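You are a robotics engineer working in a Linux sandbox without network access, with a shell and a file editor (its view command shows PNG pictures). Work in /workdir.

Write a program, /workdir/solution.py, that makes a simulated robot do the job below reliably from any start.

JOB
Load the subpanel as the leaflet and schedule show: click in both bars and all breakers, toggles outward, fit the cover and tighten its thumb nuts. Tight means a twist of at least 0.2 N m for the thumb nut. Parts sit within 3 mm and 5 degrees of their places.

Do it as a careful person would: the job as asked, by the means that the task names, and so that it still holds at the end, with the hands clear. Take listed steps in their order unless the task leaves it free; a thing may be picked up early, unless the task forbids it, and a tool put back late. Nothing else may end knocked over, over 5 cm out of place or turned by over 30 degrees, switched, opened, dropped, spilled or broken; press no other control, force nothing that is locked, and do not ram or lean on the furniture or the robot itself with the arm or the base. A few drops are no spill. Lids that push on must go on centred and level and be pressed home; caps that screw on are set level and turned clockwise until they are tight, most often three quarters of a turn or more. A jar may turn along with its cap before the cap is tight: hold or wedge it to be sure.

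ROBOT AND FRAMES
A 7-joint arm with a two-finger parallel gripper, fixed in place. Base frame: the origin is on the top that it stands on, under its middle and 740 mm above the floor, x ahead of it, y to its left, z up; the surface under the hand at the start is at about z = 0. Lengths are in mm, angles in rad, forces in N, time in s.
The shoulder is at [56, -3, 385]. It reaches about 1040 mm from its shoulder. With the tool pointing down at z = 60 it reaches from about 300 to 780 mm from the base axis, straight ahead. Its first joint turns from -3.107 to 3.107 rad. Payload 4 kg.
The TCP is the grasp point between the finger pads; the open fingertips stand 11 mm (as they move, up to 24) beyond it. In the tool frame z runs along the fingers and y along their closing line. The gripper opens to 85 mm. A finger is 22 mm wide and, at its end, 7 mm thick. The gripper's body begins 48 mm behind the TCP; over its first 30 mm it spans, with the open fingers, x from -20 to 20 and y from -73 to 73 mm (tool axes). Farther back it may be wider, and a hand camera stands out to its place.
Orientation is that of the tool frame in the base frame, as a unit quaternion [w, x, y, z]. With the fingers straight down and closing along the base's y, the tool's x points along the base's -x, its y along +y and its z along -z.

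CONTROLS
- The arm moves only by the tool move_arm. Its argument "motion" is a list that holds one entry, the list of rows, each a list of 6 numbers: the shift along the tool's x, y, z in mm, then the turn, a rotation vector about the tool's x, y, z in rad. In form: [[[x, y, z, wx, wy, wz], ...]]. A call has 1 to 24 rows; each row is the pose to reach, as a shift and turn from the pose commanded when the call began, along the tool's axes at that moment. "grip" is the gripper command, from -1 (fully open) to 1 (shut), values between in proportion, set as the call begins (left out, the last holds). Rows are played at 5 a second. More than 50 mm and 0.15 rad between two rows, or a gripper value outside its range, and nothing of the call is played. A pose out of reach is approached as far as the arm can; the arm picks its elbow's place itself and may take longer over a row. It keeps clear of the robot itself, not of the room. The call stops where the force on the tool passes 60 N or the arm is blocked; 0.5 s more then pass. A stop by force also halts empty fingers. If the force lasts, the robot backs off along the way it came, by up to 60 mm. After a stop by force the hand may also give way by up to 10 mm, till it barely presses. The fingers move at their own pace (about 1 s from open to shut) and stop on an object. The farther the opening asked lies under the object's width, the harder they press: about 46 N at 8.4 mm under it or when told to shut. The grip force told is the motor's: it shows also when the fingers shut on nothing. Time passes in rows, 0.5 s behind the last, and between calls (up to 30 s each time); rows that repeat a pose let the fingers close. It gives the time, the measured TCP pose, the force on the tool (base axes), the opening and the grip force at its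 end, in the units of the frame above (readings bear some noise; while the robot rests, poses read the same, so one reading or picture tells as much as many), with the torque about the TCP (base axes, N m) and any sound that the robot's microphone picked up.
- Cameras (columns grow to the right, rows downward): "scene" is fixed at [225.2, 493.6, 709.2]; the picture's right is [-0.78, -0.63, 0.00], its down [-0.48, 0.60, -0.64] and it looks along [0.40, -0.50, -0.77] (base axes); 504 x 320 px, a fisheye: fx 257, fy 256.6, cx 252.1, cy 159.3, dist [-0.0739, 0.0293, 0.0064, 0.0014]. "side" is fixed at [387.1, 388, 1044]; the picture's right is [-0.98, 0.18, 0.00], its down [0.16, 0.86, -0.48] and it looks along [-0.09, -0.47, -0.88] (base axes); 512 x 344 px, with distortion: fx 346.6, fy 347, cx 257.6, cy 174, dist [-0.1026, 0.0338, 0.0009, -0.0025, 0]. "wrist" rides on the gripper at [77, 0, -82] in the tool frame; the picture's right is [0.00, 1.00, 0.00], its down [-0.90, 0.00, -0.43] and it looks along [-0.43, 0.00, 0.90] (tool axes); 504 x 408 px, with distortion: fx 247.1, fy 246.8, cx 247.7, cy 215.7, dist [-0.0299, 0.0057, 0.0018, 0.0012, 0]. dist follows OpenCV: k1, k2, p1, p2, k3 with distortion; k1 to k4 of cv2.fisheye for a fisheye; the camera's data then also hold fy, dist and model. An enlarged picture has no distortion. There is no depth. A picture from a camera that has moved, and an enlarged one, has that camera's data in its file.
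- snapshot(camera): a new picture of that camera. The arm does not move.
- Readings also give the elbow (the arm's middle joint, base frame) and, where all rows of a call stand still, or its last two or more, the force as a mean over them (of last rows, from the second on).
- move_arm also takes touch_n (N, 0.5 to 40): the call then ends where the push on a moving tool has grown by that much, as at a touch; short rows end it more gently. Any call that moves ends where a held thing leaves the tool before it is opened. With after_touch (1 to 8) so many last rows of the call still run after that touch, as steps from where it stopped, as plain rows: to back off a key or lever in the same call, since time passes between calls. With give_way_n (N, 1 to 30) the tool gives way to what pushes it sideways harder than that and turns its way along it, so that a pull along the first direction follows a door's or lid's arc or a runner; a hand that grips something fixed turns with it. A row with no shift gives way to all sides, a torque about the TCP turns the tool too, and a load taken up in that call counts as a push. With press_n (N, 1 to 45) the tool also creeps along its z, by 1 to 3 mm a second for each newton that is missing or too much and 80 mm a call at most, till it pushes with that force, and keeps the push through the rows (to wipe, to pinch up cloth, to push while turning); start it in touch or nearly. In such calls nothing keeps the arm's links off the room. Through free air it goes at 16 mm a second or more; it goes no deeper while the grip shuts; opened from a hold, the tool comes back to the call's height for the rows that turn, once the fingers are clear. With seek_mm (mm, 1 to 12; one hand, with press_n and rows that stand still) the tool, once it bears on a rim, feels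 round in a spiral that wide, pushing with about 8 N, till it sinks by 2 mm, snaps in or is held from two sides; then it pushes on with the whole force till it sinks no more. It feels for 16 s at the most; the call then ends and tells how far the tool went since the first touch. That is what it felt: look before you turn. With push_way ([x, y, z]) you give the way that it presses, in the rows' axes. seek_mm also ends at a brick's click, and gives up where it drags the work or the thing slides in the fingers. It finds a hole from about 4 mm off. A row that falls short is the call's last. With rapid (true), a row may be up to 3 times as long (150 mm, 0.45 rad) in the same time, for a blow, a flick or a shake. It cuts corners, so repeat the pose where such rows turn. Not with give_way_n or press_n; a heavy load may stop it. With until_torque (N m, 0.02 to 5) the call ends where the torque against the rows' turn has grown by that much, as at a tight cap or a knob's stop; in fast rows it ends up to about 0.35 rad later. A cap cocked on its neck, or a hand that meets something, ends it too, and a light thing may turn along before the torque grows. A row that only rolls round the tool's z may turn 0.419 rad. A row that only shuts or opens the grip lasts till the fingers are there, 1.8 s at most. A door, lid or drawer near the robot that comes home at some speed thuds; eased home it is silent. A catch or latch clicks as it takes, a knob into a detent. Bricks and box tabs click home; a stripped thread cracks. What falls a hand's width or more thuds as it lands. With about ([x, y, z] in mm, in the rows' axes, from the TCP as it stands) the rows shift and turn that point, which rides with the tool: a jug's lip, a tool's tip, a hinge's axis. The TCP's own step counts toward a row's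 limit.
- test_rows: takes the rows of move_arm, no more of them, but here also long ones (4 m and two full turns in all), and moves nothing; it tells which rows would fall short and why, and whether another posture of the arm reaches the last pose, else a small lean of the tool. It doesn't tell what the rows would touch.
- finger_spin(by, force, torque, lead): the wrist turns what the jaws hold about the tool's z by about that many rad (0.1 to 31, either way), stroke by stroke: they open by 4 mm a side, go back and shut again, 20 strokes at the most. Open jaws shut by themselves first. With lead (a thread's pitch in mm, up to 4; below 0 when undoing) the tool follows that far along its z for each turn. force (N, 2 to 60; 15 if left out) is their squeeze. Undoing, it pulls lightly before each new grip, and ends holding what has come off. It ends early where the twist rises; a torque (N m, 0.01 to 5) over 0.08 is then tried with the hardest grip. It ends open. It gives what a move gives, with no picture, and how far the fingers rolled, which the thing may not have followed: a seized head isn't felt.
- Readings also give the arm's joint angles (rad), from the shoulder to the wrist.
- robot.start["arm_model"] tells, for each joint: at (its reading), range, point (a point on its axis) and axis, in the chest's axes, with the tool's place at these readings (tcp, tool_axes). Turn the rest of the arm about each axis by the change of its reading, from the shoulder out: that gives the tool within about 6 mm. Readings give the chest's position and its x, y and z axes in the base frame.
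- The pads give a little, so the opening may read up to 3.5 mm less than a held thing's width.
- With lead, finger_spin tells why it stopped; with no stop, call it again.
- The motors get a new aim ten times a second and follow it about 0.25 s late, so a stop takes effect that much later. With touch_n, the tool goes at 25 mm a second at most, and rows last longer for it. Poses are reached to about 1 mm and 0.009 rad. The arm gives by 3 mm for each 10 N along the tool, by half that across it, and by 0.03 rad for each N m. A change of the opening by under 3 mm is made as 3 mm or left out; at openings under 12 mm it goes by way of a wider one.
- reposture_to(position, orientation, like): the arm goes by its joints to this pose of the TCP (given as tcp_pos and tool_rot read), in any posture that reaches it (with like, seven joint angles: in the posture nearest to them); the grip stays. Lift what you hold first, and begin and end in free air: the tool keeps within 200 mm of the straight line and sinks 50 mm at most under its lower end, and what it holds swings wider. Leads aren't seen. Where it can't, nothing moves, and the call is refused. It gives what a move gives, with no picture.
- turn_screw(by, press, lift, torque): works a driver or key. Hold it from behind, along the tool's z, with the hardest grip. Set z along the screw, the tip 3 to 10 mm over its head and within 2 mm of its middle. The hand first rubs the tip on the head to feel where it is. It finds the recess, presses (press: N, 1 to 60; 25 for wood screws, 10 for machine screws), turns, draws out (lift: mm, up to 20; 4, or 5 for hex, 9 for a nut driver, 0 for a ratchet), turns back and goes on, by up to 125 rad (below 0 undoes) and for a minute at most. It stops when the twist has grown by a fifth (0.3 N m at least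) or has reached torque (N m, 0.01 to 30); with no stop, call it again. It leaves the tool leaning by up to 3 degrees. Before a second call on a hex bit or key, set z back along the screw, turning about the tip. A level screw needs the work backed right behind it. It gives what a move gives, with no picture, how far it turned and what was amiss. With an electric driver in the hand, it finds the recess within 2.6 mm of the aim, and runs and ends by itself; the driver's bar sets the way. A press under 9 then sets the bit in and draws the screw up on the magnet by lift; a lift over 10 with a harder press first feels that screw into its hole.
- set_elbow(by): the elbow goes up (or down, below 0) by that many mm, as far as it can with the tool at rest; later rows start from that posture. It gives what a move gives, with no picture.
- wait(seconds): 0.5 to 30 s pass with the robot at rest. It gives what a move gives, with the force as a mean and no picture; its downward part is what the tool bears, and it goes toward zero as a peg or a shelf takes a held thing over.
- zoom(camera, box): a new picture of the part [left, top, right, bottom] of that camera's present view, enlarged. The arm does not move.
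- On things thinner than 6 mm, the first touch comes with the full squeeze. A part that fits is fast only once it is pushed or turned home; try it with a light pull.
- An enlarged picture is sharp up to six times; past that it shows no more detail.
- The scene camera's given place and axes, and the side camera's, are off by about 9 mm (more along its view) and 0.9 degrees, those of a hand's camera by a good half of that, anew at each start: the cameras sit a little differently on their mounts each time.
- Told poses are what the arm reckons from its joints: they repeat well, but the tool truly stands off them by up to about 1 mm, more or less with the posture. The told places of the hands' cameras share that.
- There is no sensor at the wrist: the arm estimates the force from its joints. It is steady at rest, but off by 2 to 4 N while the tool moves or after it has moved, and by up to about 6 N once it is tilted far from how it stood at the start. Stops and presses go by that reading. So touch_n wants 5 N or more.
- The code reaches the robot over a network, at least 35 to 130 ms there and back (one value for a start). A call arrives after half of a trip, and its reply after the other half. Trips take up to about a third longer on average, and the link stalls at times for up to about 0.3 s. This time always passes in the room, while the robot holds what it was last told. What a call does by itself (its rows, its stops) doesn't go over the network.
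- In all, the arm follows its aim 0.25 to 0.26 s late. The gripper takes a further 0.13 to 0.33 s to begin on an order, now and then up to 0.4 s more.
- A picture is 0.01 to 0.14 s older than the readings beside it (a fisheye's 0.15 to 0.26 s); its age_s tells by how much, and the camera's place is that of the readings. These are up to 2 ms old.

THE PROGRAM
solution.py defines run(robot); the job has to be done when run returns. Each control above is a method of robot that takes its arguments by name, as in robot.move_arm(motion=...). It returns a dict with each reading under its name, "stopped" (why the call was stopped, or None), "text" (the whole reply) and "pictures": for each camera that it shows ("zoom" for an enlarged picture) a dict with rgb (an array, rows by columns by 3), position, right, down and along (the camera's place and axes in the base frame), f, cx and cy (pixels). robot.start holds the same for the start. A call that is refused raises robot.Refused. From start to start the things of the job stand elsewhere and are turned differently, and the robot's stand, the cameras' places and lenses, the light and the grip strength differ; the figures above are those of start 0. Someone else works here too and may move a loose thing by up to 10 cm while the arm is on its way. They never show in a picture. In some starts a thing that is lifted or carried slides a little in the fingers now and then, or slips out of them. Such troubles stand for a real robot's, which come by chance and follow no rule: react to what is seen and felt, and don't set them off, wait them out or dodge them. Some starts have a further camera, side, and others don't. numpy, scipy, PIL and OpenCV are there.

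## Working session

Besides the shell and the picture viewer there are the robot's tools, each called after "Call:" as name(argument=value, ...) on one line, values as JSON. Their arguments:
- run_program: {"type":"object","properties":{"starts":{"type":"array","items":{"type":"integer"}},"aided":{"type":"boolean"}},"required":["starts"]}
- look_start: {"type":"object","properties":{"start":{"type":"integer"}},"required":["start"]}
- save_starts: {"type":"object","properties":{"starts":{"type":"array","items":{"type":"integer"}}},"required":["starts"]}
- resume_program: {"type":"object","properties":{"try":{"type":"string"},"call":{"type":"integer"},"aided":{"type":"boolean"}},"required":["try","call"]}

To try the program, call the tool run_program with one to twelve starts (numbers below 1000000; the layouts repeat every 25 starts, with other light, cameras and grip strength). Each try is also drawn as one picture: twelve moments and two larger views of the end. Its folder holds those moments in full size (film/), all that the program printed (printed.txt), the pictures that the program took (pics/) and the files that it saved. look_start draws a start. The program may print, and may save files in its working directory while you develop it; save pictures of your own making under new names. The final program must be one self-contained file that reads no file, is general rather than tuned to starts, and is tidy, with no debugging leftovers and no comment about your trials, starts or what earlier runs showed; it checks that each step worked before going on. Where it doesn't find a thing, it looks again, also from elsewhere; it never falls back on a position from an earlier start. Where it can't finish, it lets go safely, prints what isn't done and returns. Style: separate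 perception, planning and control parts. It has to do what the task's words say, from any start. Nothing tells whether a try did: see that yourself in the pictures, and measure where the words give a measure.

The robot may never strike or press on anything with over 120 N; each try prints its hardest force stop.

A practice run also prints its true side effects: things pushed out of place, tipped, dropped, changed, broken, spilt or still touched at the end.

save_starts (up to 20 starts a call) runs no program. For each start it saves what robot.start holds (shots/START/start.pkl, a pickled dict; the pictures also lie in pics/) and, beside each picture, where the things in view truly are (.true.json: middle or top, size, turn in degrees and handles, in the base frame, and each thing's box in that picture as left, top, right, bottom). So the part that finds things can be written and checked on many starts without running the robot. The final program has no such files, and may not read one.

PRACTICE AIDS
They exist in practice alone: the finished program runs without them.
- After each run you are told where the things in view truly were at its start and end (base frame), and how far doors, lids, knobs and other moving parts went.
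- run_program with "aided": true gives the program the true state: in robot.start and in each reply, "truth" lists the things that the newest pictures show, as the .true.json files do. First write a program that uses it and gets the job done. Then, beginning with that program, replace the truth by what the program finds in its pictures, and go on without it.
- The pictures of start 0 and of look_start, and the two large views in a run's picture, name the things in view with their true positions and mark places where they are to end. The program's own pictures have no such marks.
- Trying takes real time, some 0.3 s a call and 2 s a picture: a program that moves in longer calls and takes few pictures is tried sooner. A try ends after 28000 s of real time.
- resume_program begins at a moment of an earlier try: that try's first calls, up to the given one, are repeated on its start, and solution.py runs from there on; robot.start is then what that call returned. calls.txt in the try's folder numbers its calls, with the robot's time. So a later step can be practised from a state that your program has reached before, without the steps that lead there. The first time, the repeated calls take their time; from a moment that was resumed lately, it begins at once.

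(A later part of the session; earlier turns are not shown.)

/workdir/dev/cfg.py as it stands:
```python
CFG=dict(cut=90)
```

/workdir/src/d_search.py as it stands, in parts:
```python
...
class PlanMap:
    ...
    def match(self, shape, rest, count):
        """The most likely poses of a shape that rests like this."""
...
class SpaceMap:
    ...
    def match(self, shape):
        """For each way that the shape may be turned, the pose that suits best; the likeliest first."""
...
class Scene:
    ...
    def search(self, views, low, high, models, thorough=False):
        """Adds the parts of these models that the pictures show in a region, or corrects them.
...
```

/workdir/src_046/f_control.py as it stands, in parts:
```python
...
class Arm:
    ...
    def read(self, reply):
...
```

```bash
cd /workdir && cat src/e_plan.py
```

```text
# ======================================================================================
# Planning: the arm's reach and its routes
# ======================================================================================

SHOULDER = np.array([60.0, 0.0, 384.8])
UPPER_ARM, FOREARM, WRIST = 420.8, 314.3, 309.5
NEAREST, FARTHEST = 251.0, 720.0        # the wrist's centre from the shoulder
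LEAST_LEAN = 0.17                       # of the upper arm, in rad: more upright, the elbow wanders off
DOWN = turn(Y, 180) @ turn(Z, 180)      # fingers down, camera ahead


class Setback(Exception):
    """A step can't be done, or didn't work, as things stand."""


class Missing(Setback):
    """A part is nowhere to be seen."""


class Posture:
    """How the arm stands, with its elbow up, for each of many poses of the tool."""

    def __init__(self, tools):
        tools = np.reshape(tools, (-1, 4, 4))
        self.wrist = tools[:, :3, 3] - WRIST * tools[:, :3, 2]
        arm = self.wrist - SHOULDER
        self.span = np.linalg.norm(arm, axis=1)
        self.swing = np.arctan2(arm[:, 1], arm[:, 0])
        bend = np.arccos(np.clip((self.span ** 2 - UPPER_ARM ** 2 - FOREARM ** 2) / (2 * UPPER_ARM * FOREARM), -1, 1))
        self.lean = (np.arccos(arm[:, 2] / self.span)
                     - np.arctan2(FOREARM * np.sin(bend), UPPER_ARM + FOREARM * np.cos(bend)))
        forearm = Rotation.from_euler('ZY', np.column_stack([self.swing, self.lean + bend])).as_matrix()
        self.elbow = self.wrist - FOREARM * forearm[:, :, 2]
        m = forearm.transpose(0, 2, 1) @ tools[:, :3, :3] * [-1, -1, 1]
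        self.flex = np.arccos(np.clip(m[:, 2, 2], -1, 1))
        self.tuck = m[:, 0, 2]      # how far the hand bends inward; bent outward, the wrist is apt to flip over
        self.roll = -np.arctan2(m[:, 1, 0] - m[:, 0, 1], m[:, 0, 0] + m[:, 1, 1])
        self.wring = -np.arctan2(m[:, 1, 2], self.tuck) * np.minimum(1, self.flex / 0.4)

    @property
    def room(self):
        """How far the arm is from the nearest of its limits, in steps of 3 mm or 0.02 rad."""
        angles = [self.lean - LEAST_LEAN, 2.6 - abs(self.swing), 1.9 - self.flex, self.tuck + 0.1 * self.flex ** 2,
                  2.8 - abs(self.roll), 2.8 - abs(self.roll - self.wring)]
        return np.minimum(np.min(angles, axis=0) / 0.02, np.minimum(self.span - NEAREST, FARTHEST - self.span) / 3)

    def strain(self, reserve=0.0):
        """Grows toward the joints' ends; infinite where less room is left than the reserve."""
        excess = np.maximum([abs(self.roll - self.wring) - 1.5, abs(self.wring) - 0.6, NEAREST + 15 - self.span,
                             self.span - FARTHEST + 40, 0.35 - self.lean, 0.2 - self.tuck], 0)
        return np.where(self.room > reserve, [0.33, 0.5, 2e-3, 3e-4, 10, 10] @ excess ** 2, np.inf)

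    def forearm_gap(self, obstacles):
        points = np.linspace(self.wrist, self.elbow, 5).reshape(-1, 3)
        tall = obstacles[obstacles.middle[:, 2] + np.linalg.norm(obstacles.half, axis=1) > 150]
        return tall.distance(points).min(0, initial=1e3).reshape(5, -1).min(0) - 50


def within_reach(tools):
    """The tool's poses, each moved outward or inward just as far as the arm needs."""
    arm = tools[:, :3, 3] - WRIST * tools[:, :3, 2] - SHOULDER
    out = np.linalg.norm(arm[:, :2], axis=1)
    least, most = (np.sqrt(np.maximum(span ** 2 - arm[:, 2] ** 2, 0)) for span in (NEAREST, FARTHEST))
    drop = arm[:, 2] - UPPER_ARM * np.cos(LEAST_LEAN)
    least = np.maximum(least, UPPER_ARM * np.sin(LEAST_LEAN) + np.sqrt(np.maximum(FOREARM ** 2 - drop ** 2, 0)))
    tools = tools.copy()
    tools[:, :2, 3] += unit(arm[:, :2]) * (np.clip(out, np.maximum(least, 150), most) - out)[:, None]
    return tools


def coordinates(tool):
    """A pose as swing, distance and height of the wrist, tilt against the upright, and roll."""
    wrist = tool[:3, 3] - WRIST * tool[:3, 2] - SHOULDER
    swing = np.arctan2(wrist[1], wrist[0])
    local = twist(-swing * Z) @ tool
    tilt = unit(np.cross(-Z, local[:3, 2])) * np.arccos(np.clip(-local[2, 2], -1, 1))
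    roll = np.radians(bearing((twist(-tilt) @ local)[:3, 0]))
    return np.r_[swing, apply(twist(-swing * Z), tool[:3, 3] - SHOULDER), tilt[:2], roll]


def sweep(start, end, count):
    """Poses from one set of coordinates to another, both included."""
    steps = np.linspace(start, end, count)
    swing = Rotation.from_rotvec(np.outer(steps[:, 0], Z))
    tilt = Rotation.from_rotvec(np.pad(steps[:, 4:6], ((0, 0), (0, 1))))
    tools = np.tile(SAME, (count, 1, 1))
    tools[:, :3, :3] = (swing * tilt * Rotation.from_rotvec(np.outer(steps[:, 6], Z))).as_matrix() @ DOWN[:3, :3]
    tools[:, :3, 3] = swing.apply(steps[:, 1:4]) + SHOULDER
    return tools


def travel(start, end):
    """About how far the hand goes between coordinates, with turns counted as ways too."""
    change = (end - start) * [450, 1, 1, 1, 330, 330, 200]
    return np.linalg.norm(change, axis=-1)


def plan_route(start, goal, body, obstacles):
    """Poses that take the hand, whose solid is `body`, clear of everything; and its gap at each."""
    if body.gaps(goal, obstacles)[0] < -1.5:
        raise Setback('something is in the way')
    for narrows in (10, 90):
        if route := find_route(start, goal, body, obstacles + TABLE, narrows):
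            return route
    raise Setback('there is no clear route')


def find_route(start, goal, body, obstacles, narrows):
    """A route that has as little room as its ends only within `narrows` mm of them, if there is one."""
    ends = np.array([start, goal])
    end_gaps, start_room = np.minimum(body.gaps(ends, obstacles), 20) - 1.5, Posture(start).room[0]
    arm_gap = min(Posture(start).forearm_gap(obstacles)[0] - 3, 10)

    def leg(a, b):
        wanted = sweep(a, b, int(travel(a, b) / 9) + 2)
        tools = within_reach(wanted)
        offsets = np.linalg.norm(tools[:, None, :3, 3] - ends[:, :3, 3], axis=2)
        tools[offsets.min(1) < 1] = wanted[offsets.min(1) < 1]
        posture, gaps = Posture(tools), body.gaps(tools, obstacles, 40)
        needed = np.minimum((end_gaps + 0.2 * np.maximum(offsets - narrows, 0)).min(1), 20)
        reached = (posture.room > np.minimum(start_room - 3 + offsets[:, 0] / 40, -1.5)) | (offsets[:, 0] < 25)
        clear = (gaps >= needed) & (posture.forearm_gap(obstacles) > arm_gap)
        return (tools, gaps) if (reached & clear).all() else None

    nodes = [coordinates(start), coordinates(goal)]
    for tool in (start, goal):
        offsets = [height * Z for height in (30, 70, 120, 190, 280)] + [-80 * tool[:3, 2], -160 * tool[:3, 2]]
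        offsets += [110 * heading(angle) + height * Z for angle in range(0, 360, 60) for height in (20, 90)]
        stops = [coordinates(via) for via in within_reach(np.array([shift(offset) @ tool for offset in offsets]))]
        nodes += stops + [stop * [1, 1, 1, 1, 0, 0, 1] for stop in stops[1:5]] + [stops[4] * [1, 1, 1, 1, 0, 0, 0]]
    nodes = np.array(nodes)
    lengths = travel(nodes[:, None], nodes[None]) + 25
    stuck = [k for k in range(2, len(nodes)) if leg(nodes[k], nodes[k]) is None]
    lengths[stuck], lengths[:, stuck] = np.inf, np.inf
    legs = {}
    for _ in range(400):
        costs, before = dijkstra(lengths, indices=1, return_predecessors=True)
        if np.isinf(costs[0]):
            break
        node, route = 0, []
        while node != 1:
            pair = node, before[node]
            if pair not in legs:
                legs[pair] = leg(nodes[node], nodes[before[node]])
            if legs[pair] is None:
                lengths[pair] = lengths[pair[::-1]] = np.inf
                break
            route.append(legs[pair])
            node = before[node]
        else:
            return route
    return None


def camera_poses(target, toward_eye, distance):
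    """Poses of the tool that show the target from that side, in the picture's part beyond the fingers."""
    ahead = frame(target + distance * toward_eye, X, -toward_eye)
    return np.array([ahead @ turn(Z, roll) @ turn(X, -8) @ inverse(CAMERA_ON_TOOL) for roll in range(0, 360, 20)])


def lookouts(targets, sides, distance, start, opening, obstacles, blockers=Boxes(), roll=None):
    """Poses of the tool for a picture of these points, best first; `sides` are (way to the eye, drawback)."""
    middle, options = targets.mean(0), []
    for toward_eye, drawback in sides:
        tools = camera_poses(middle, toward_eye, distance)
        posture = Posture(tools)
        cost = drawback + posture.strain() + 4 * blockers.hide(targets, middle + distance * toward_eye).mean()
        cost += (travel(coordinates(start), np.array([coordinates(tool) for tool in tools])) / 800 if roll is None
                 else 3 * abs(posture.roll - roll))
        cost[np.minimum(hand(opening).gaps(tools, obstacles + TABLE), posture.forearm_gap(obstacles)) < 25] = np.inf
        options.append((cost.min(), tools[cost.argmin()]))
    return [tool for cost, tool in sorted(options, key=lambda option: option[0]) if np.isfinite(cost)]


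def overlook(swing, distance=480):
    """A pose high over everything, from which the camera sees the worktop on that side."""
    return shift(SHOULDER * X + distance * heading(swing) + 400 * Z) @ turn(Z, swing) @ turn(Y, -12) @ DOWN


def slanted(degrees, toward):
    return np.cos(np.radians(degrees)) * Z + np.sin(np.radians(degrees)) * unit(toward)


def facing(normal):
    """Sides from which to look at a face."""
    return [(slanted(slant, heading(bearing(normal) + aside)), abs(slant - 50) / 40 + abs(aside) / 40)
            for slant in (30, 40, 50, 60) for aside in (-40, -20, 0, 20, 40)] if abs(normal[2]) < 0.5 else FROM_ABOVE


def sides_near(way):
    """Sides from which to look, the better the nearer they are to this one."""
    return [(way, 0.0)] + [(side, 5 * np.linalg.norm(side - way)) for side, _ in FROM_ABOVE]


FROM_ABOVE = [(Z, 0.0)] + [(slanted(slant, heading(angle)), slant / 40)
                           for slant in (18, 36) for angle in range(0, 360, 45)]


# ======================================================================================
# Planning: grips, and setting a part down on the way to turn it over
# ======================================================================================

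APPROACH = 35.0     # the hand comes to a grip, and leaves it, along the fingers over this distance


def by_size(grips, in_panel=False):
    """Each width and opening that occurs among some grips, and which of them have it."""
    sizes = np.array([(int(grip.width), grip.opening(in_panel)) for grip in grips])
    return [(*size, (sizes == size).all(1)) for size in np.unique(sizes, axis=0).tolist()]


def grip_costs(poses, grips, obstacles, in_panel=False, leeway=0.0, hover=20.0):
    """How awkward each grip is on the part at each pose; infinite where it can't be taken.
    A grip that is already taken gets some leeway, since it is never quite as planned."""
    poses = np.reshape(poses, (-1, 4, 4))
    if not len(poses):
        return np.zeros((0, len(grips)))
    tools = poses[:, None] @ np.array([grip.pose for grip in grips])
    backed = tools @ shift(-APPROACH * Z)
    room = np.minimum(Posture(backed).room, Posture(shift(hover * Z) @ tools).room)
    costs = np.where(room > -0.5 - leeway / 1.5, Posture(tools).strain(1 - leeway), np.inf).reshape(len(poses), -1)
    costs += np.array([grip.drawback for grip in grips]) + (5 if in_panel else 1.2) * (1 + tools[..., 2, 2])
    costs[tools[..., 2, 2] > (-0.7 if in_panel else 0.05) + 0.02 * leeway] = np.inf
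    obstacles = obstacles + TABLE
    for width, opening, mine in by_size(grips, in_panel):
        for body, where in ((fingers(width), tools), (hand(opening), tools), (hand(opening), backed)):
            chosen = np.isfinite(costs) & mine
            if chosen.any():
                gaps = body.gaps(where[chosen], obstacles, 12)
                costs[chosen] += np.where(gaps > (1 if in_panel else 2) - leeway, (12 - gaps) / 30, np.inf)
    chosen = np.isfinite(costs)
    if chosen.any():
        costs[chosen] += np.where(Posture(tools[chosen]).forearm_gap(obstacles) > 15, 0, np.inf)
    return costs


def makeshift(grip, pose):
    """A grip as it is, less deep, or turned a little, and clear of the table: ways out of a tight spot."""
    turns = [(X, 0)] + [(axis, side * angle) for axis, angles in ((X, (7, 14)), (Y, (5, 10)), (Z, (6, 12, 18, 24)))
                        for angle in angles for side in (-1, 1)]
    for (axis, angle), back in itertools.product(turns, (0, 5)):
        tool = grip.pose @ about((fingertip(grip.width) - 7) * Z, turn(axis, angle)) @ shift(-back * Z)
        skew = abs(angle) * (axis is not Y)
        variant = Grip(tool, grip.width, grip.drawback + skew / 15 + back / 10, False, 2 + skew / 2)
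        rise = 1.5 - (fingers(variant.opening()) + fingers(int(grip.width))).at(pose @ tool).corners()[:, 2].min()
        if rise < 5.5:
            yield replace(variant, pose=shift(max(rise, 0) * pose[2, :3]) @ tool)


def nips(shape, pose):
    """Grips from above on any two opposite faces of a part's bulk, even if only by a corner."""
    body, grips = shape.body, []
    bulk = body[body.half.prod(1) > 0.15 * body.half.prod(1).max()]
    for (middle, half, axes), k in itertools.product(zip(bulk.middle, bulk.half, bulk.axes), range(3)):
        spans = [np.outer(np.linspace(-half[j], half[j], min(int(half[j] / 3) + 1, 13)), axes[:, j])
                 for j in (k - 1, k - 2)]
        for (sin, cos), a, b in itertools.product(map(sine_cosine, range(0, 360, 15)), *spans):
            toward_hand, tip = sin * axes[:, k - 1] + cos * axes[:, k - 2], middle + a + b
            if pose[2, :3] @ toward_hand > 0.4 and half[k] < 39:
                lever = np.linalg.norm(tip + 10 * toward_hand - shape.middle)
                grips += pinches(axes[:, k], 2 * half[k], toward_hand, tip, 1 + lever / 20, False)
    return [replace(grip, play=2) for grip in grips]


def take_hold(grips, body):
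    """Tells for each grip whether the open fingers pass a solid, and both pads then find it."""
    tools, sound = np.array([grip.pose for grip in grips]), np.zeros(len(grips), bool)
    for width, opening, mine in by_size(grips):
        pad = box(9, (width / 2 - 6, width / 2), (fingertip(width) - 30, fingertip(width) - 4))
        sound[mine] = ((fingers(opening).gaps(tools[mine], body) > 1) & (pad.gaps(tools[mine], body) < -1.5)
                       & (pad.at(turn(Z, 180)).gaps(tools[mine], body) < -1.5))
    return sound


def free_spots(scene, part, count=5):
    """Roomy spots on the table, within easy reach and not far out of the part's way."""
    grid = np.array([(x, y, 0) for x in range(-520, 521, 20) for y in range(-280, 341, 20)])
    spots = apply(scene.panel, grid)
    room = scene.solids(without=part).distance(spots + 10 * Z).min(0)
    out = np.linalg.norm(spots[:, :2] - SHOULDER[:2], axis=1)
    detour = sum(np.linalg.norm(spots - point, axis=1) for point in (part.middle, scene.panel[:3, 3]))
    cost = detour / 400 + np.maximum(abs(out - 450) - 60, 0) / 50 + np.maximum(130 - room, 0) / 30
    cost[(room < 62) | (abs(np.arctan2(spots[:, 1], spots[:, 0] - SHOULDER[0])) > 2.1)] = np.inf
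    chosen = []
    while len(chosen) < count and np.isfinite(cost.min()):
        chosen.append((spots[cost.argmin()], cost.min()))
        cost[np.linalg.norm(spots - chosen[-1][0], axis=1) < 90] = np.inf
    return chosen


class Transfer:
    """The cheapest chain of grips and stops on the table that takes a part to its place, or,
    with no place, just out of the way."""
    STOP = 2.0

    def __init__(self, scene, part, place):
        self.model, self.obstacles = part.model, scene.solids(without=part)
        self.goals = place.seats(scene.panel) if place else []
        stops = [(shift(spot) @ turn(Z, yaw) @ rest, cost / 3) for spot, cost in free_spots(scene, part)
                 for rest in part.model.rests(part.model.parked) for yaw in range(0, 360, 30)]
        stops = [(pose, cost) for pose, cost in stops if part.model.shape.body.gaps(pose, self.obstacles)[0] > 10]
        self.poses = np.array(self.goals + [pose for pose, _ in stops])
        self.costs = self.costs_at_targets(self.model.grips)
        toll = np.array([0.0] * len(self.goals) + [self.STOP + cost for _, cost in stops])
        self.remaining = np.where(toll > 0, np.inf, 0) if place else toll
        for _ in range(4):
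            self.once_held = (self.costs + self.remaining[:, None]).min(0)
            if place:
                self.remaining = np.where(toll > 0, toll + (self.costs + self.once_held).min(1), 0)

    def costs_at_targets(self, grips, leeway=0.0):
        unfit = [0 if grip.firm else np.inf for grip in grips]
        return np.vstack([grip_costs(self.goals, grips, self.obstacles, True, leeway, self.model.hover) + unfit,
                          grip_costs(self.poses[len(self.goals):], grips, self.obstacles, False, leeway)])

    def grips(self, part):
        """The grips that can be taken on the part as it lies, best first."""
        grips = list(self.model.grips)
        costs = grip_costs(part.pose, grips, self.obstacles)[0] + (np.inf if part.lodged else self.once_held)
        if np.isfinite(costs).sum() < 3:
            shape = self.model.shape
            others = [variant for grip in grips for variant in makeshift(grip, part.pose)] + nips(shape, part.pose)
            roomy, tight = (grip_costs(part.pose, others, self.obstacles, False, leeway)[0] for leeway in (0, 1.2))
            now = np.where(take_hold(others, shape.body), np.minimum(roomy, tight + 3), np.inf)
            best = np.argsort(now)[:400]
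            others = [others[k] for k in best]
            later = (self.costs_at_targets(others, leeway=0.5) + self.remaining[:, None]).min(0, initial=np.inf)
            grips, costs = grips + others, np.r_[costs, now[best] + later + 2]
        return [grips[k] for k in np.argsort(costs) if np.isfinite(costs[k])]

    def targets(self, held):
        """Where to take the part, which is held like this, best first, and whether that is its place."""
        costs = self.costs_at_targets([held], leeway=1.5)[:, 0] + self.remaining
        return [(self.poses[k], k < len(self.goals)) for k in np.argsort(costs) if np.isfinite(costs[k])]


def longest_stroke(nut, grip, obstacles):
    """The yaw of the grip on the nut from which it can be turned farthest clockwise, and how far."""
    yaws = np.arange(360, -360, -10)
    tools = np.array([nut @ turn(Z, yaw) @ grip.pose for yaw in yaws])
    posture, best, run = Posture(tools), (0, 0), 0
    free = (hand(grip.opening()).gaps(tools, obstacles) > 1.5) & (posture.forearm_gap(obstacles) > 15)
    free &= posture.room > 0
    for k in range(1, len(yaws)):
        run = run + 10 if free[k - 1] and free[k] else 0
        best = max(best, (run, yaws[k] + run))
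    return best[::-1]


def plan_strokes(nut, obstacles):
    """The grip at which each stroke on a nut begins, and the stroke's length in degrees. That is a little
    short of a multiple of the nut's flats, so that the next stroke finds them square to the jaws."""
    grips = tilted_grips(25, 6, range(0, 41, 5), [0], lead=19)
    options = [(grip, *longest_stroke(nut, grip, obstacles)) for grip in grips]
    grip, yaw, length = max(options, key=lambda option: min(option[2], 270) / (1 + 2 * option[0].drawback))
    if length < 40:
        raise Setback('there is no room to turn the nut')
    return Grip(turn(Z, yaw) @ grip.pose, grip.width), min((length + 5) // 45, 6) * 45 - 5


def centred(nut, grip, tool):
    """Where a nut stands, given that jaws shut on it are drawn to its middle along their closing line."""
    closing = unit(tool[:3, 1] * (X + Y))
    return shift(closing * (closing @ (tool @ inverse(grip.pose) - nut)[:3, 3])) @ nut


def stroke(nut, grip, start, end):
    """The poses that turn a nut from one clockwise angle to another and follow its thread."""
    angles = np.linspace(start, end, int(abs(end - start) / 8) + 2)
    return [nut @ shift(-angle / 360 * Z) @ turn(Z, -angle) @ grip.pose for angle in angles[1:]]
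```

```bash
cd /workdir && cat dev/harness.py && cat dev/lg.sh && tail -40 runs/049_start400/log.txt | cut -c1-220
```

```text
CFG = {}
exec(open('/workdir/dev/cfg.py').read())
_run = run
DEV = dict(calls=0, t=0.0, pic=0, depth=0)
def s6(T): return np.r_[T[:3, 3], np.degrees(rotvec(T))].round(1)
def log(*a): LOG.write(f"{DEV['calls']:4d} {DEV['t']:6.0f} " + ' '.join(str(x) for x in a) + '\n')
class Spy:
    def __init__(s, robot): s._r = robot; s.start = robot.start; s.Refused = robot.Refused
    def __getattr__(s, name):
        f = getattr(s._r, name)
        def call(**kw):
            try: r = f(**kw)
            except s.Refused as e: log('REFUSED', name, e); raise
            DEV['calls'] += 1; DEV['t'] = r.get('time', DEV['t'])
            if 'truth' in r: DEV['truth'] = r['truth']
            if 'tcp_pos' in r and name not in ('snapshot', 'zoom'):
                extra = [l[:170] for l in r['text'].split('\n') if not l.startswith(('time', 'tcp_pos', 'tool_rot', 'ft_force', 'torque', 'opening', 'finger_force', 'joint', 'elbow', 'chest', 'mean f', 'stops so far'))]
                extra = [l.replace('out of reach, approached as far as the arm can:','OOR').replace("the force on the tool changed by as much as was asked; the commanded pose now lies on the row's line, as far along as the tool got", 'touch') for l in extra]
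                o = {k: (np.round(v, 2) if k != 'push_way' else '') for k, v in kw.items() if k != 'motion'}
                log('   .', name if name != 'move_arm' else len(kw['motion'][0]), *[f'{k}={v}' for k, v in o.items()], 'p', np.array(r['tcp_pos']), 'F', np.array(r['ft_force']), 'Tz', r['torque'][2], 'op', r['opening'], 'q', np.array(r['joint angles']).round(1), 'el', round(r['elbow'][2]), *extra)
            return r
        return call
def pack(p): return dict(model=MODELS.index(p.model), pose=p.pose, score=p.score, misfits={KINDS.index(k): v for k, v in p.misfits.items()}, grain=p.grain, screws=p.screws)
def unpack(d): return Part(MODELS[d['model']], d['pose'], d['score'], {KINDS[k]: v for k, v in d['misfits'].items()}, d['grain'], d['screws'])
def dump_scene(sc):
    return sc and dict(table=sc.table, panel=sc.panel, boards={(0 if k is LEAFLET else 1): v for k, v in sc.boards.items()}, loose=[pack(p) for p in sc.loose], fitted=[pack(p) for p in sc.fitted])
def load_scene(d):
    sc = Scene(d['table']); sc.panel = d['panel']; sc.boards = {(LEAFLET, SCHEDULE_BOARD)[k]: v for k, v in d['boards'].items()}
    sc.loose = [unpack(p) for p in d['loose']]; sc.fitted = [unpack(p) for p in d['fitted']]; return sc
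def desc(p, sc=None):
    if p is None: return 'None'
    up = 'xyz'[abs(p.pose[2, :3]).argmax()]; up = ('+' if p.pose[2, 'xyz'.index(up)] > 0 else '-') + up
    m = sorted(p.misfits.values())
    return f"<{p.kind.name[:9]} {p.middle.round().astype(int)} {up} s={p.score:.2f} g={p.grain:.1f}" + (f" mis={m[0]:.2f}/{m[1]:.2f}" if len(m) > 1 else f" scr={p.screws:.1f}" if p.model in BARS else '') + '>'
def wrap(cls, name, before=None, after=None):
    f = getattr(cls, name)
    def g(self, *a, **k):
        if before: log(name, before(self, *a, **k))
        t = time.process_time(); r = f(self, *a, **k)
        if after: log(name, '->', after(self, r, *a, **k), f'cpu={time.process_time() - t:.1f}')
        return r
    setattr(cls, name, g)
def install_spies():
    global fit
    view0 = Arm.view
    def view(self, picture):
        v = view0(self, picture); n = DEV['calls']; v.n = n
        d = {k: x for k, x in picture.items() if k != 'rgb'}; job = DEV.get('job')
        d.update(jpg=cv2.imencode('.jpg', picture['rgb'][:, :, ::-1], [cv2.IMWRITE_JPEG_QUALITY, 96, cv2.IMWRITE_JPEG_SAMPLING_FACTOR, cv2.IMWRITE_JPEG_SAMPLING_FACTOR_444])[1], told=v.told, opening=self.opening, mount=self.mount, truth=DEV.get('truth'),
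                 held=self.held and (self.held.pose, self.held.width), scene=job and dump_scene(job.scene), part=job and job.part and pack(job.part), step=DEV.get('step'))
        pickle.dump(d, open(f'v{n:04d}.pkl', 'wb')); log('   pic', 'zoom' if 'dist' not in picture else 'wide'); return v
    Arm.view = view
    fit0 = fit
    def fit(shape, pose, views, ways, reach, blockers=Boxes()):
        r = fit0(shape, pose, views, ways, reach, blockers); who = sys._getframe(1).f_code.co_name
        if who not in ('judge', 'score_part', 'fit_in_hand', 'sight_panel', 'find_boards', 'refit', '<listcomp>', '<genexpr>'): log('   fit', who, f's={r.score:.2f} seen={r.seen:.2f}', s6(inverse(pose) @ r.pose))
        return r
    global fit_in_hand, calibrate, sight_panel
    cal0, sp0 = calibrate, sight_panel
    def calibrate(s):
        r = cal0(s); log('   cal', len(s), s6(r[0]), s6(r[1])); return r
    def sight_panel(g, v, *a):
        r = sp0(g, v, *a); log('   sight', f's={r.score:.2f} seen={r.seen:.2f}', s6(inverse(g) @ r.pose)); return r
    fih = fit_in_hand
    def fit_in_hand(shape, grip, up, view, blockers):
        r, slid = fih(shape, grip, up, view, blockers); pose = view.tool @ inverse(grip.pose)
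        log('   in_hand', f's={r.score:.2f} seen={r.seen:.2f} w={r.weight:.0f}', s6(shift(-shape.middle) @ inverse(pose) @ r.pose @ shift(shape.middle)), 'SLID' * bool(slid)); return r, slid
    def save(self, place):
        k = PLACES.index(place); DEV['step'] = k
        pickle.dump(dict(scene=dump_scene(self.scene), mount=self.arm.mount, offs=self.arm.camera_offsets, lens=self.arm.lens_picture, calls=DEV['calls']), open(f'state{k:02d}.pkl', 'wb'))
        if k >= CFG.get('stop', 99): raise Missing('dev stop')
        return f'===== {k} {place.kind.name} {place.where}'
    wrap(Job, 'fill', save)
    wrap(Scout, 'survey', None, lambda s, r: f'{len(s.scene.boards)} boards\n' + '\n'.join(desc(p) for p in s.scene.loose))
    wrap(Scout, 'measure_panel', None, lambda s, r, *a: (r, s6(s.arm.mount), r and s6(s.scene.panel)))
    wrap(Scout, 'inspect', lambda s, p, *a: desc(p), lambda s, r, *a: desc(r))
    wrap(Scout, 'tour', lambda s, *a: '')
    wrap(Scene, 'track', None, lambda s, r, v: 'gone ' + ' '.join(desc(p) for p in s.vanished[-2:]))
    wrap(Scene, 'search', None, lambda s, r, *a, **k: len(s.loose))
    tilt = lambda T: round(np.degrees(np.arccos(np.clip(-T[2, 2], -1, 1))))
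    wrap(Job, 'pick_up', lambda s, p, *a: desc(p), lambda s, r, *a: f'w={s.arm.held.width:.0f} tilt={tilt(s.arm.tool)}')
    wrap(Job, 'carry', None, lambda s, r, *a: f'place={r[1]} tilt={tilt(s.arm.tool)}')
    wrap(Job, 'twist', None, lambda s, r, nut, g, length, od: f'{r} len={length} od={od} z={s.arm.tool[2,3]:.1f}')
    for n in ('set_down', 'install', 'recover'): wrap(Job, n, lambda s, *a: '')
    wrap(Job, 'let_go', lambda s, *a, **k: f'snaps={s.arm.snaps} pops={s.arm.pops}')
    err0 = Setback.__init__
    def err(self, *a):
        if a and a[0] != 'there is no clear route': log('SETBACK', *a)
        else: log('   noroute')
        err0(self, *a)
    Setback.__init__ = err
def run(robot):
    global LOG
    globals()['print'] = lambda *a: (log('PRINT', *a), sys.stdout.write(' '.join(map(str, a))[:CFG.get('cut', 150)] + '\n'))
    LOG = open('log.txt', 'w', buffering=1); install_spies(); t0 = time.time()
    init0 = Job.__init__
    def init(self, arm): init0(self, arm); DEV['job'] = self; arm.lens_picture = robot.start['pictures']['wrist']
    Job.__init__ = init
    if 'resume' in CFG:
        def when(folder, k): return next(float(l.split()[1]) for l in open(f'/workdir/runs/{folder}/log.txt') if f'fill ===== {k} ' in l)
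        folder, k = min(CFG['resume'], key=lambda c: abs(when(*c) - robot.start['time'])); st = pickle.load(open(f'/workdir/runs/{folder}/state{k:02d}.pkl', 'rb')); DEV['calls'] = st['calls']
        robot.start['pictures'] = {'wrist': st['lens']}
        def survey(self): self.scene = load_scene(st['scene']); self.arm.mount = st['mount']; self.arm.camera_offsets = st['offs']
        Scout.survey = survey
        fill0 = Job.complete; Job.complete = lambda self, place: fill0(self, place) if PLACES.index(place) >= k else None
    if 'offset' in CFG:
        lower0 = Job.lower; rng = np.random.default_rng(1)
        Job.lower = lambda self, target, *a: lower0(self, shift(CFG['offset'] * (self.part.model is not KNOB) * heading(rng.uniform(0, 360))) @ target, *a)
    if 'extra' in CFG: exec(open(CFG['extra']).read(), globals())
    if 'skip' in CFG:
        fill1 = Job.complete; Job.complete = lambda self, place: fill1(self, place) if PLACES.index(place) not in CFG['skip'] else None
    try: _run(Spy(robot))
    except Exception: log(traceback.format_exc()); print('CRASH', traceback.format_exc()[-500:])
    print(f"step {DEV.get('step')} t={DEV['t']:.0f} real={time.time() - t0:.0f}")
#!/bin/bash
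# usage: lg.sh run [from_call] [to_call] [all]
f=$(ls -d /workdir/runs/$1* | head -1)/log.txt
awk -v a=${2:-0} -v b=${3:-99999} '/^ *[0-9]+ +[0-9]+ /{n=$1} n>=a && n<=b' $f | grep -v " pic \|fit refit" | if [ -z "$4" ]; then grep -v "^ *[0-9]* *[0-9]*    \. \|track -> gone  cpu\|search ->"; else cat; fi | sed 's/  */ /g' | cut -c1-${W:-190}
 835   1528    . 1 p [ -12.8 -682.7   27.1] F [-0.7  1.   1. ] Tz 0.09 op 37.8 q [-1.6  1.3  0.3  0.7 -0.3  1.1 -0.7] el 479
 836   1530    . 1 grip=1.0 p [ -12.9 -682.6   27. ] F [-0.6  1.1  1.1] Tz 0.09 op 26.2 q [-1.6  1.3  0.3  0.7 -0.3  1.1 -0.7] el 479
 837   1531    . 3 p [ -13.2 -682.4   45.9] F [-1.8  1.7  0.9] Tz -0.01 op 26.2 q [-1.6  1.3  0.3  0.7 -0.3  1.1 -0.7] el 492
 837   1531 pick_up -> w=25 tilt=0 cpu=0.1
 838   1534    . 13 p [ 267.2 -344.7  137.6] F [-0.2  1.5  0.6] Tz 0.06 op 26.2 q [-0.9  0.6  0.1  2.  -0.2  0.5 -0.6] el 722
 839   1534    pic zoom
 839   1534    in_hand s=0.58 seen=0.66 w=84 [ 0.3  0.9 -0.1  0.  -0.  -0. ] 
 839   1534 carry -> place=True tilt=0 cpu=0.3
 839   1534 install 
 839   1534    fit install s=0.64 seen=0.06 [ 0.3 -0.6  0.2 -0.  -0.1 -0.1]
 840   1536    . 2 p [ 266.4 -345.1  113.7] F [-0.1  0.9  0. ] Tz -0.06 op 26.2 q [-0.9  0.7  0.1  2.  -0.2  0.4 -0.6] el 708
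 841   1536    . 1 p [ 266.8 -346.6  113.9] F [-1.8  2.2  1.6] Tz -0.01 op 26.2 q [-0.9  0.7  0.1  2.  -0.2  0.4 -0.6] el 707
 842   1538    . 8 touch_n=8.0 p [ 267.2 -347.   110.3] F [-1.3  2.3  0.4] Tz -0.13 op 25.9 q [-0.9  0.7  0.1  2.  -0.2  0.4 -0.6] el 705 stopped in row 4: touch
 843   1538    pic zoom
 843   1538    in_hand s=0.79 seen=0.66 w=171 [-0.3 -0.6  1.   8.1 -4.6  0. ] SLID
 844   1539    . 1 p [ 266.7 -346.7  113.4] F [ 0.   1.  -0.3] Tz -0.15 op 25.9 q [-0.9  0.7  0.1  2.  -0.2  0.4 -0.6] el 707
 845   1540    . 2 p [ 266.8 -345.1  136.4] F [-0.5  0.9  1.1] Tz -0.03 op 25.9 q [-0.9  0.6  0.1  2.  -0.2  0.5 -0.6] el 721
 845   1540 SETBACK it does not go in
 845   1540 PRINT thumb nut, back stud: it does not go in; trying again
 845   1540 recover 
 846   1543    . 10 p [  25.3 -502.1   51.8] F [-0.4  1.4  1.4] Tz -0.06 op 25.9 q [-1.5  0.9  0.2  1.7 -0.2  0.5 -0.2] el 630
 847   1543    pic zoom
 847   1543    in_hand s=0.82 seen=0.66 w=178 [-0.3 -0.7  1.   8.1 -4.7  0. ] SLID
 848   1544    . 1 p [  34.5 -491.2   65.9] F [-0.6  1.  -1.2] Tz 0.05 op 25.9 q [-1.5  0.9  0.2  1.7 -0.2  0.5 -0.3] el 644
 849   1544    pic zoom
 849   1544    in_hand s=0.83 seen=0.66 w=162 [-0.3 -0.7  1.   8.2 -4.7  0. ] SLID
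 849   1544 SETBACK the hand cannot get there
 850   1547    . 9 touch_n=20 p [  34.6 -491.3  105.6] F [-0.7  1.6  0.5] Tz -0.14 op 25.9 q [-1.5  0.8  0.2  1.7 -0.2  0.6 -0.3] el 670
 850   1547 SETBACK the hand cannot get there
 851   1550    . 9 touch_n=20 p [  34.8 -491.5  146.3] F [-0.7  1.5 -2.6] Tz 0.03 op 25.9 q [-1.5  0.7  0.2  1.7 -0.2  0.7 -0.3] el 693
 851   1550 SETBACK the hand cannot get there
 851   1550 SETBACK the hand cannot get rid of a part
 851   1550 PRINT Stopped: the hand cannot get rid of a part. Not done: thumb nut (back stud); thumb nut (front stud)
 852   1555    . 24 touch_n=8.0 p [  34.7 -491.4   74.3] F [-0.2  2.7  0.2] Tz 0.01 op 25.3 q [-1.5  0.9  0.2  1.7 -0.2  0.6 -0.3] el 650
 853   1560    . 24 touch_n=8.0 p [  35.4 -491.6   26.8] F [-1.   2.2  2.7] Tz 0.03 op 25.3 q [-1.5  1.   0.1  1.7 -0.3  0.5 -0.3] el 617 stopped in row 19: touch
 853   1560 let_go snaps=14 pops=0
 854   1561    . 1 grip=0.13 p [  35.4 -491.6   26.8] F [-1.1  1.9  2.3] Tz 0.04 op 37.1 q [-1.5  1.   0.1  1.7 -0.3  0.5 -0.3] el 617
 855   1562    . 3 p [  34.7 -490.3   61.8] F [0.  1.9 3.2] Tz -0.1 op 37.1 q [-1.5  0.9  0.2  1.7 -0.2  0.5 -0.3] el 642
 856   1564    . 8 p [  61.  -480.4  400.6] F [-0.4  0.4  0.8] Tz 0.04 op 36.8 q [-1.5  0.3  0.2  1.6 -0.1  1.1  0. ] el 790
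 856   1564 PRINT step 15 t=1564 real=1816
```

```bash
cd /workdir && cat dev/ed.py && W=200 dev/lg.sh 049_start402 0 99999 all | awk '/fill ===== 7 /{p=1} /fill ===== 8 /{p=0} p' | awk '/install/{q=1} q' | sed 's/ q \[[^]]*\] el [0-9]*//' | head -70
```

```text
def sub(f,a,b,n=1):
    f='/workdir/'+f if '/' in f else __import__('glob').glob(f'/workdir/src/{f}_*.py')[0]
    s=open(f).read(); assert s.count(a)>=1,(f,a); assert n!=1 or s.count(a)==1,(f,a,s.count(a)); open(f,'w').write(s.replace(a,b))
def between(f,a,b,new):
    f='/workdir/'+f if '/' in f else __import__('glob').glob(f'/workdir/src/{f}_*.py')[0]
    s=open(f).read(); assert s.count(a)==1,(a,s.count(a)); i=s.index(a); j=s.index(b,i+1) if b else len(s); open(f,'w').write(s[:i]+new+s[j:])
 427 814 install 
 427 814 fit install s=0.68 seen=0.14 [-0.2 0.1 0.7 0. -0.1 -0. ]
 428 816 . 1 p [219.3 186.4 160.6] F [ 1.8 0.7 -0.1] Tz 0.09 op 42.0
 429 819 . 14 touch_n=10 p [218.6 186.7 93.6] F [0. 0.7 0.5] Tz 0.08 op 42.0
 430 820 . 1 p [221.5 186. 91.4] F [0.8 0.4 1.8] Tz 0.15 op 42.0
 431 821 . 4 touch_n=8.0 p [221.5 185.8 91.3] F [1.3 0.2 1.6] Tz -0.08 op 42.0 stopped in row 3: touch
 432 821 in_hand s=0.56 seen=0.23 w=176 [-0.1 0.7 -1.5 -0. -0. 0. ] 
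 433 831 . 5 press_n=10 push_way= seek_mm=3 p [220.1 186.5 88.3] F [ 1.2 -0.9 3.9] Tz -0.03 op 42.0 the tool went since the first touch: [-1.7, 0.8, -2.9] sto
 434 832 . 1 p [219.8 186.7 90.6] F [ 0.8 0. -0.5] Tz 0.06 op 42.0
 435 832 in_hand s=0.50 seen=0.24 w=135 [-0. 1. -1.2 0. -0. -0. ] 
 436 834 . 2 p [221.9 186.1 91. ] F [ 2. -0.3 0. ] Tz 0.05 op 42.0
 437 834 . 1 p [221.2 186.2 91.5] F [ 1.5 0.2 -0.6] Tz 0.04 op 42.0
 438 835 . 4 touch_n=8.0 p [221.6 186.4 91.2] F [0.4 0.9 0.9] Tz -0.11 op 42.0 stopped in row 3: touch
 439 835 in_hand s=0.55 seen=0.24 w=171 [-0. 0.7 -1.4 -0. -0. -0. ] 
 440 842 . 5 press_n=10 push_way= seek_mm=3 p [223. 185.9 88.1] F [ 0.8 -0.1 1.7] Tz 0.14 op 42.0 the tool went since the first touch: [1.6, -0.5, -3.3] stop
 441 843 . 1 p [223. 186.1 90.7] F [ 1. -0.1 -0.7] Tz -0.05 op 42.0
 442 843 in_hand s=0.56 seen=0.21 w=151 [-0. 0.2 -1.3 -0. -0. 0. ] 
 443 844 . 1 p [222.7 186.4 90.9] F [ 0.2 0.1 -0.6] Tz -0.04 op 42.0
 444 845 . 1 p [222.3 186.4 91.5] F [ 0.8 0.2 -0.5] Tz -0.03 op 42.0
 445 847 . 4 touch_n=8.0 p [223.1 186.5 88. ] F [0.4 0.3 1.3] Tz 0.01 op 42.0 stopped in row 4: touch
 446 847 in_hand s=0.55 seen=0.21 w=153 [-0.2 -2.5 -0.9 0. -0. 0.2] 
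 447 857 . 5 press_n=10 push_way= seek_mm=3 p [223.8 186.4 88. ] F [0.3 0.7 3.1] Tz 0.14 op 42.0 the tool went since the first touch: [0.9, -0.1, 0.2] stopped
 448 858 . 1 p [223.9 186.4 91. ] F [1.6 0.8 0.4] Tz 0.14 op 42.0
 449 858 in_hand s=0.58 seen=0.21 w=163 [ 0. 0.3 -1.3 -0. -0.1 0. ] 
 450 859 . 1 p [222.1 185.3 91.3] F [ 1.5 0.6 -0.1] Tz -0.07 op 42.0
 451 860 . 1 p [222.1 185.3 91.3] F [1.7 0.9 0. ] Tz -0.07 op 42.0
 452 860 . 1 p [220.9 185.2 91.3] F [1.6 1.5 0.3] Tz -0.09 op 42.0
 453 861 . 1 p [220.8 185.3 91.3] F [-0.5 3.7 -0.3] Tz -0.04 op 42.0
 454 863 . 4 touch_n=8.0 p [222.4 185.3 87.6] F [1.9 3.4 2.3] Tz 0.09 op 42.0 stopped in row 4: touch
 455 863 in_hand s=0.60 seen=0.21 w=196 [-0. -0.6 -0.9 0. 0. -0.1] 
 456 870 . 5 press_n=10 push_way= seek_mm=3 p [221.4 186.8 87.9] F [ 1.9 -0.6 2.9] Tz 0.05 op 42.0 the tool went since the first touch: [-0.9, 1.5, 0.5] stopp
 457 871 . 1 p [221.2 186.8 90.9] F [ 1.1 0.1 -0.3] Tz -0.02 op 42.0
 458 871 in_hand s=0.55 seen=0.23 w=169 [ 0.1 0.2 -1.3 -0. -0. -0.1] 
 459 872 . 1 p [221.5 186.8 91.5] F [ 1.8 -2.4 -0.3] Tz -0.05 op 42.0
 460 873 . 1 p [221.9 186.2 91.3] F [ 2.2 -3.4 1. ] Tz -0.06 op 42.0
 461 874 . 1 p [221.9 186.5 91.5] F [ 2.1 -4.3 -0.7] Tz -0.06 op 42.0
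 462 874 . 1 p [221.9 186.5 91.5] F [ 2.1 -4.2 -0.7] Tz -0.06 op 42.0
 463 876 . 4 touch_n=8.0 p [221.1 186.7 90.6] F [ 2.7 -2.5 0. ] Tz 0.02 op 42.0 stopped in row 2: touch
 464 876 in_hand s=0.55 seen=0.24 w=168 [ 0. 0.4 -1.3 -0. -0.1 -0. ] 
 465 894 . 5 press_n=10 push_way= seek_mm=3 p [222.7 185.5 87.4] F [-7.7 2.5 6.9] Tz 0.57 op 42.0 the tool went since the first touch: [0.5, -0.7, 0.0]
 466 895 . 5 press_n=32 push_way= p [222.6 185.9 86.2] F [-10.3 2. 31.4] Tz 0.37 op 42.0 heard: snap
 466 895 let_go snaps=8 pops=0
 467 896 . 1 p [222.6 186. 86.2] F [-6.4 0.6 -0.9] Tz 0.65 op 42.0
 468 897 . 1 p [222.5 186. 86.2] F [-3.1 -2.3 -0.7] Tz 0.71 op 42.0
 469 899 . 1 grip=-0.15 p [222.5 186. 86.2] F [-0.5 0.5 0.8] Tz -0.08 op 49.2
 470 900 . 3 p [230. 188.1 121.1] F [ 1.6 -0.1 0.4] Tz 0.02 op 49.2
```

```bash
cd /workdir && cat > dev/seatstat.py <<'E'
import re,glob,sys,numpy as np
rows=[]
for f in sorted(sum((glob.glob(f'/workdir/runs/{b}_*/log.txt') for b in sys.argv[1:]),[])):
    L=open(f).read().split('\n'); step=None; cur=None
    for i,l in enumerate(L):
        m=re.search(r'fill ===== (\d+)',l)
        if m: step=int(m.group(1))
        if re.match(r' *\d+ +\d+ install',l): cur=dict(f=f.split('/')[3],step=step,z0=None,touch=[],seek=[],press=[])
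        p=re.search(r' p \[ *([-\d.]+) +([-\d.]+) +([-\d.]+) *\]',l)
        if cur and p:
            z=float(p.group(3)); xy=np.array([float(p.group(1)),float(p.group(2))])
            if 'touch_n=8' in l:
                if cur['z0'] is None: cur['z0']=prev; cur['xy0']=prevxy
                cur['touch'].append(z)
            elif 'seek_mm' in l: cur['seek'].append(z)
            elif 'press_n' in l: cur['press'].append(z); cur['zf']=z; cur['xyf']=xy
            prev=z; prevxy=xy
        if cur and ('let_go' in l or 'SETBACK' in l):
            cur['ok']='let_go' in l
            if cur['step']<14 and cur['z0']: rows.append(cur)
            cur=None
ok=[r for r in rows if r['ok'] and 'zf' in r]
for name,sel in (('bars',lambda r:r['step']<2),('brk',lambda r:r['step']>=2)):
    R=[r for r in ok if sel(r)]
    e=np.array([r['z0']-7-r['zf'] for r in R]); print(name,len(R),'e pct',np.percentile(e,[0,1,5,25,50,75,95,99,100]).round(1))
    t=np.array([r['touch'][0]-r['zf'] for r in R]); print(' first touch above seat',np.histogram(t,np.arange(-1,8,0.5)))
    print(' seeks',np.bincount([len(r['seek']) for r in R]),'presses',np.bincount([len(r['press']) for r in R]))
for r in rows:
    if len(r['touch'])>1 or not r['ok']:
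        zf=r.get('zf',r['z0']-7) if r['ok'] else r['z0']-7
        print(r['f'],r['step'],r['ok'],f"e={r['z0']-7-zf:.1f}",'touch',np.round(np.array(r['touch'])-zf,1),'seek',np.round(np.array(r['seek'])-zf,1),'press',np.round(np.array(r['press'])-zf,1), (r['xyf']-r['xy0']).round(1) if r['ok'] and 'xyf' in r else '')
E
python dev/seatstat.py 043 044 045 046 049 | cut -c1-260 | head -70
```

```text
bars 64 e pct [-2.  -1.7 -1.5 -1.3 -0.6  0.   1.   1.5  1.7]
 first touch above seat (array([ 0,  0,  0,  3, 43, 12,  2,  2,  1,  1,  0,  0,  0,  0,  0,  0,  0]), array([-1. , -0.5,  0. ,  0.5,  1. ,  1.5,  2. ,  2.5,  3. ,  3.5,  4. ,
        4.5,  5. ,  5.5,  6. ,  6.5,  7. ,  7.5]))
 seeks [58  4  0  1  0  1] presses [ 0 64]
brk 336 e pct [-1.8 -1.4 -0.6 -0.1  0.5  1.   1.6  2.   2. ]
 first touch above seat (array([  0,   0,   0,   9, 266,  52,   2,   2,   1,   0,   0,   0,   1,
         2,   0,   1,   0]), array([-1. , -0.5,  0. ,  0.5,  1. ,  1.5,  2. ,  2.5,  3. ,  3.5,  4. ,
        4.5,  5. ,  5.5,  6. ,  6.5,  7. ,  7.5]))
 seeks [330   3   0   0   0   1   0   0   1   1] presses [  0 324  11   0   0   0   0   0   0   0   0   0   0   0   0   0   0   1]
044_start302 1 True e=-1.1 touch [2.  4.8 4.3] seek [1.9 1.9 1.1] press [0.] [-1.5 -1.8]
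044_start303 0 True e=-1.5 touch [2.1 4.4 4.5 5.  4.4] seek [2.  1.8 1.8 1.7 1.1] press [0.] [ 5.4 -4.9]
045_start329 6 True e=0.0 touch [3. 3.] seek [3.6 1.8] press [] 
045_start336 8 True e=-1.5 touch [2.4 2.3 1.6 1.6 1.9 5.1 5.1 2. ] seek [2.  1.8 1.8 1.5 2.1 1.8 1.9 1.4] press [0.] [ 1.6 -2.6]
049_start402 7 True e=-1.8 touch [5.1 5.  1.8 1.4 4.4] seek [2.1 1.9 1.8 1.7 1.2] press [0.] [ 1.1 -0.1]
049_start402 8 True e=0.0 touch [3.3 3.6 3.5 3.6 3.2 2. ] seek [3.6 4.4 3.  4.1 3.4] press [] 
049_start402 12 False e=0.0 touch [6.6] seek [] press [] 
049_start418 3 True e=1.0 touch [5.6 4.3 5.4 5.1 6.1 4.3 6.8 4.8 7.4] seek [3.4 2.9 2.6 2.9 3.4 2.5 2.8 2.5 2.3] press [2.5 2.4 2.1 1.7 2.1 2.  2.4 2.2 2.8 2.5 2.  1.9 2.  1.8 2.  2.  0. ] [-2.1 -0.2]
```

```bash
cd /workdir && sed -e "s/if cur\['step'\]<14 and/if cur['step']==14 and/" -e "s/r\['z0'\]-7/r['z0']-22/g" -e "s/for name,sel in .*/for name,sel in (('cover',lambda r:True),):/" dev/seatstat.py > dev/seatstat2.py && python dev/seatstat2.py 036 043 044 045 046 049 | cut -c1-260 | head -30; cat dev/nutstat.py | head -30; python dev/nutstat.py 049 | head -30 | cut -c1-200
```

```text
cover 23 e pct [-1.7 -1.4 -0.3  0.2  0.6  0.8  1.5  1.5  1.5]
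 first touch above seat (array([ 0,  0, 21,  0,  1,  0,  0,  0,  0,  0,  0,  0,  0,  0,  0,  0,  0]), array([-1. , -0.5,  0. ,  0.5,  1. ,  1.5,  2. ,  2.5,  3. ,  3.5,  4. ,
        4.5,  5. ,  5.5,  6. ,  6.5,  7. ,  7.5]))
 seeks [21  1  1] presses [ 0 23]
046_start363 14 True e=-1.7 touch [1.3 1.3] seek [0.5 0. ] press [0.] [-1.4  0.9]
import sys,re; sys.path.insert(0,'/workdir/dev'); from d import *
def vec(l,k): return np.array(re.search(k+r' \[([^\]]*)\]',l).group(1).split(),float)
for b in sys.argv[1:]:
  for r in sorted(glob.glob(f'/workdir/runs/{b}_*')):
    L=open(r+'/log.txt').read().split('\n'); name=r.split('/')[-1]; k=0
    for i,l in enumerate(L):
        if '=====' in l: k=int(l.split('=====')[1].split()[0])
        if k>=15 and re.search(r'\d install',l):
            n=int(l.split()[0]); v=RV(name,n); out=[]; first=None; 
            ih=[x for x in L[i-4:i] if 'in_hand' in x][-1]
            for m in L[i+1:]:
                if 'let_go' in m or 'SETBACK' in m: break
                if ' p [' in m:
                    p=vec(m,' p'); 
                    if 'touch_n' in m and first is None: first=p; op=re.search(r'op ([\d.]+)',m).group(1); out.append(f'touch z={p[2]:.1f} F={vec(m," F")[2]:.0f}')
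                    if 'seek' in m: out.append(f'seek z={p[2]:.1f} d={((p-first)@v.tool[:3,:3])[:2].round(1)}')
                if 'in_hand' in m and 'SLID' in m: out.append('SLID')
            print(name[4:],k,'op',op,'tilt',round(np.degrees(np.arccos(-v.tool[2,2]))),re.search(r's=[\d.]+',ih).group(0),re.search(r's=[\d.]+ seen=[\d.]+',L[i+1]).group(0),*out)
start400 15 op 25.9 tilt 0 s=0.58 s=0.64 seen=0.06 touch z=110.3 F=0 SLID
start401 15 op 25.1 tilt 0 s=0.55 s=0.63 seen=0.06 touch z=110.9 F=0 seek z=100.8 d=[-2.   0.5]
start401 16 op 27.0 tilt 30 s=0.51 s=0.63 seen=0.06 touch z=114.7 F=0 seek z=104.7 d=[ 7.1 -0.5]
start402 15 op 26.5 tilt 0 s=0.57 s=0.65 seen=0.07 touch z=101.3 F=2
start402 16 op 26.5 tilt 20 s=0.64 s=0.55 seen=0.06 touch z=114.1 F=2 seek z=104.3 d=[5.9 0.1]
start403 15 op 24.8 tilt 0 s=0.58 s=0.55 seen=0.06 touch z=111.1 F=1 seek z=101.2 d=[-0.9  0.1]
start403 16 op 26.8 tilt 30 s=0.53 s=0.65 seen=0.06 touch z=114.6 F=0 seek z=104.5 d=[5.6 0.3]
start404 15 op 25.2 tilt 10 s=0.46 s=0.64 seen=0.08 touch z=111.8 F=-0 SLID
start404 15 op 26.9 tilt 0 s=0.55 s=0.64 seen=0.06 touch z=111.2 F=-1 seek z=101.0 d=[-2.6  0. ]
start404 16 op 26.2 tilt 0 s=0.52 s=0.65 seen=0.06 touch z=101.5 F=-2
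start405 15 op 26.8 tilt 0 s=0.57 s=0.67 seen=0.06 touch z=110.7 F=3 seek z=100.6 d=[-2.2 -0.2]
start405 16 op 24.9 tilt 20 s=0.69 s=0.60 seen=0.05 touch z=113.8 F=3 seek z=103.9 d=[ 6.  -0.9]
start406 15 op 26.6 tilt 0 s=0.55 s=0.60 seen=0.09 touch z=110.2 F=2 seek z=100.5 d=[-2.2 -0.3]
start406 16 op 26.3 tilt 20 s=0.60 s=0.54 seen=0.06 touch z=104.5 F=1
start407 15 op 26.6 tilt 0 s=0.54 s=0.62 seen=0.08 touch z=100.7 F=1
start407 16 op 26.6 tilt 20 s=0.53 s=0.58 seen=0.06 touch z=114.3 F=-2 seek z=104.4 d=[ 6.4 -0.5]
start416 15 op 26.9 tilt 0 s=0.56 s=0.58 seen=0.05 touch z=100.3 F=-1
start416 16 op 26.5 tilt 10 s=0.58 s=0.64 seen=0.08 touch z=103.3 F=-1
start418 15 op 24.8 tilt 0 s=0.59 s=0.56 seen=0.07 touch z=110.3 F=2 seek z=99.8 d=[-0.4 -0.1]
start418 16 op 24.8 tilt 0 s=0.61 s=0.72 seen=0.05 touch z=110.8 F=0 seek z=101.1 d=[-2.8 -0.2]
```

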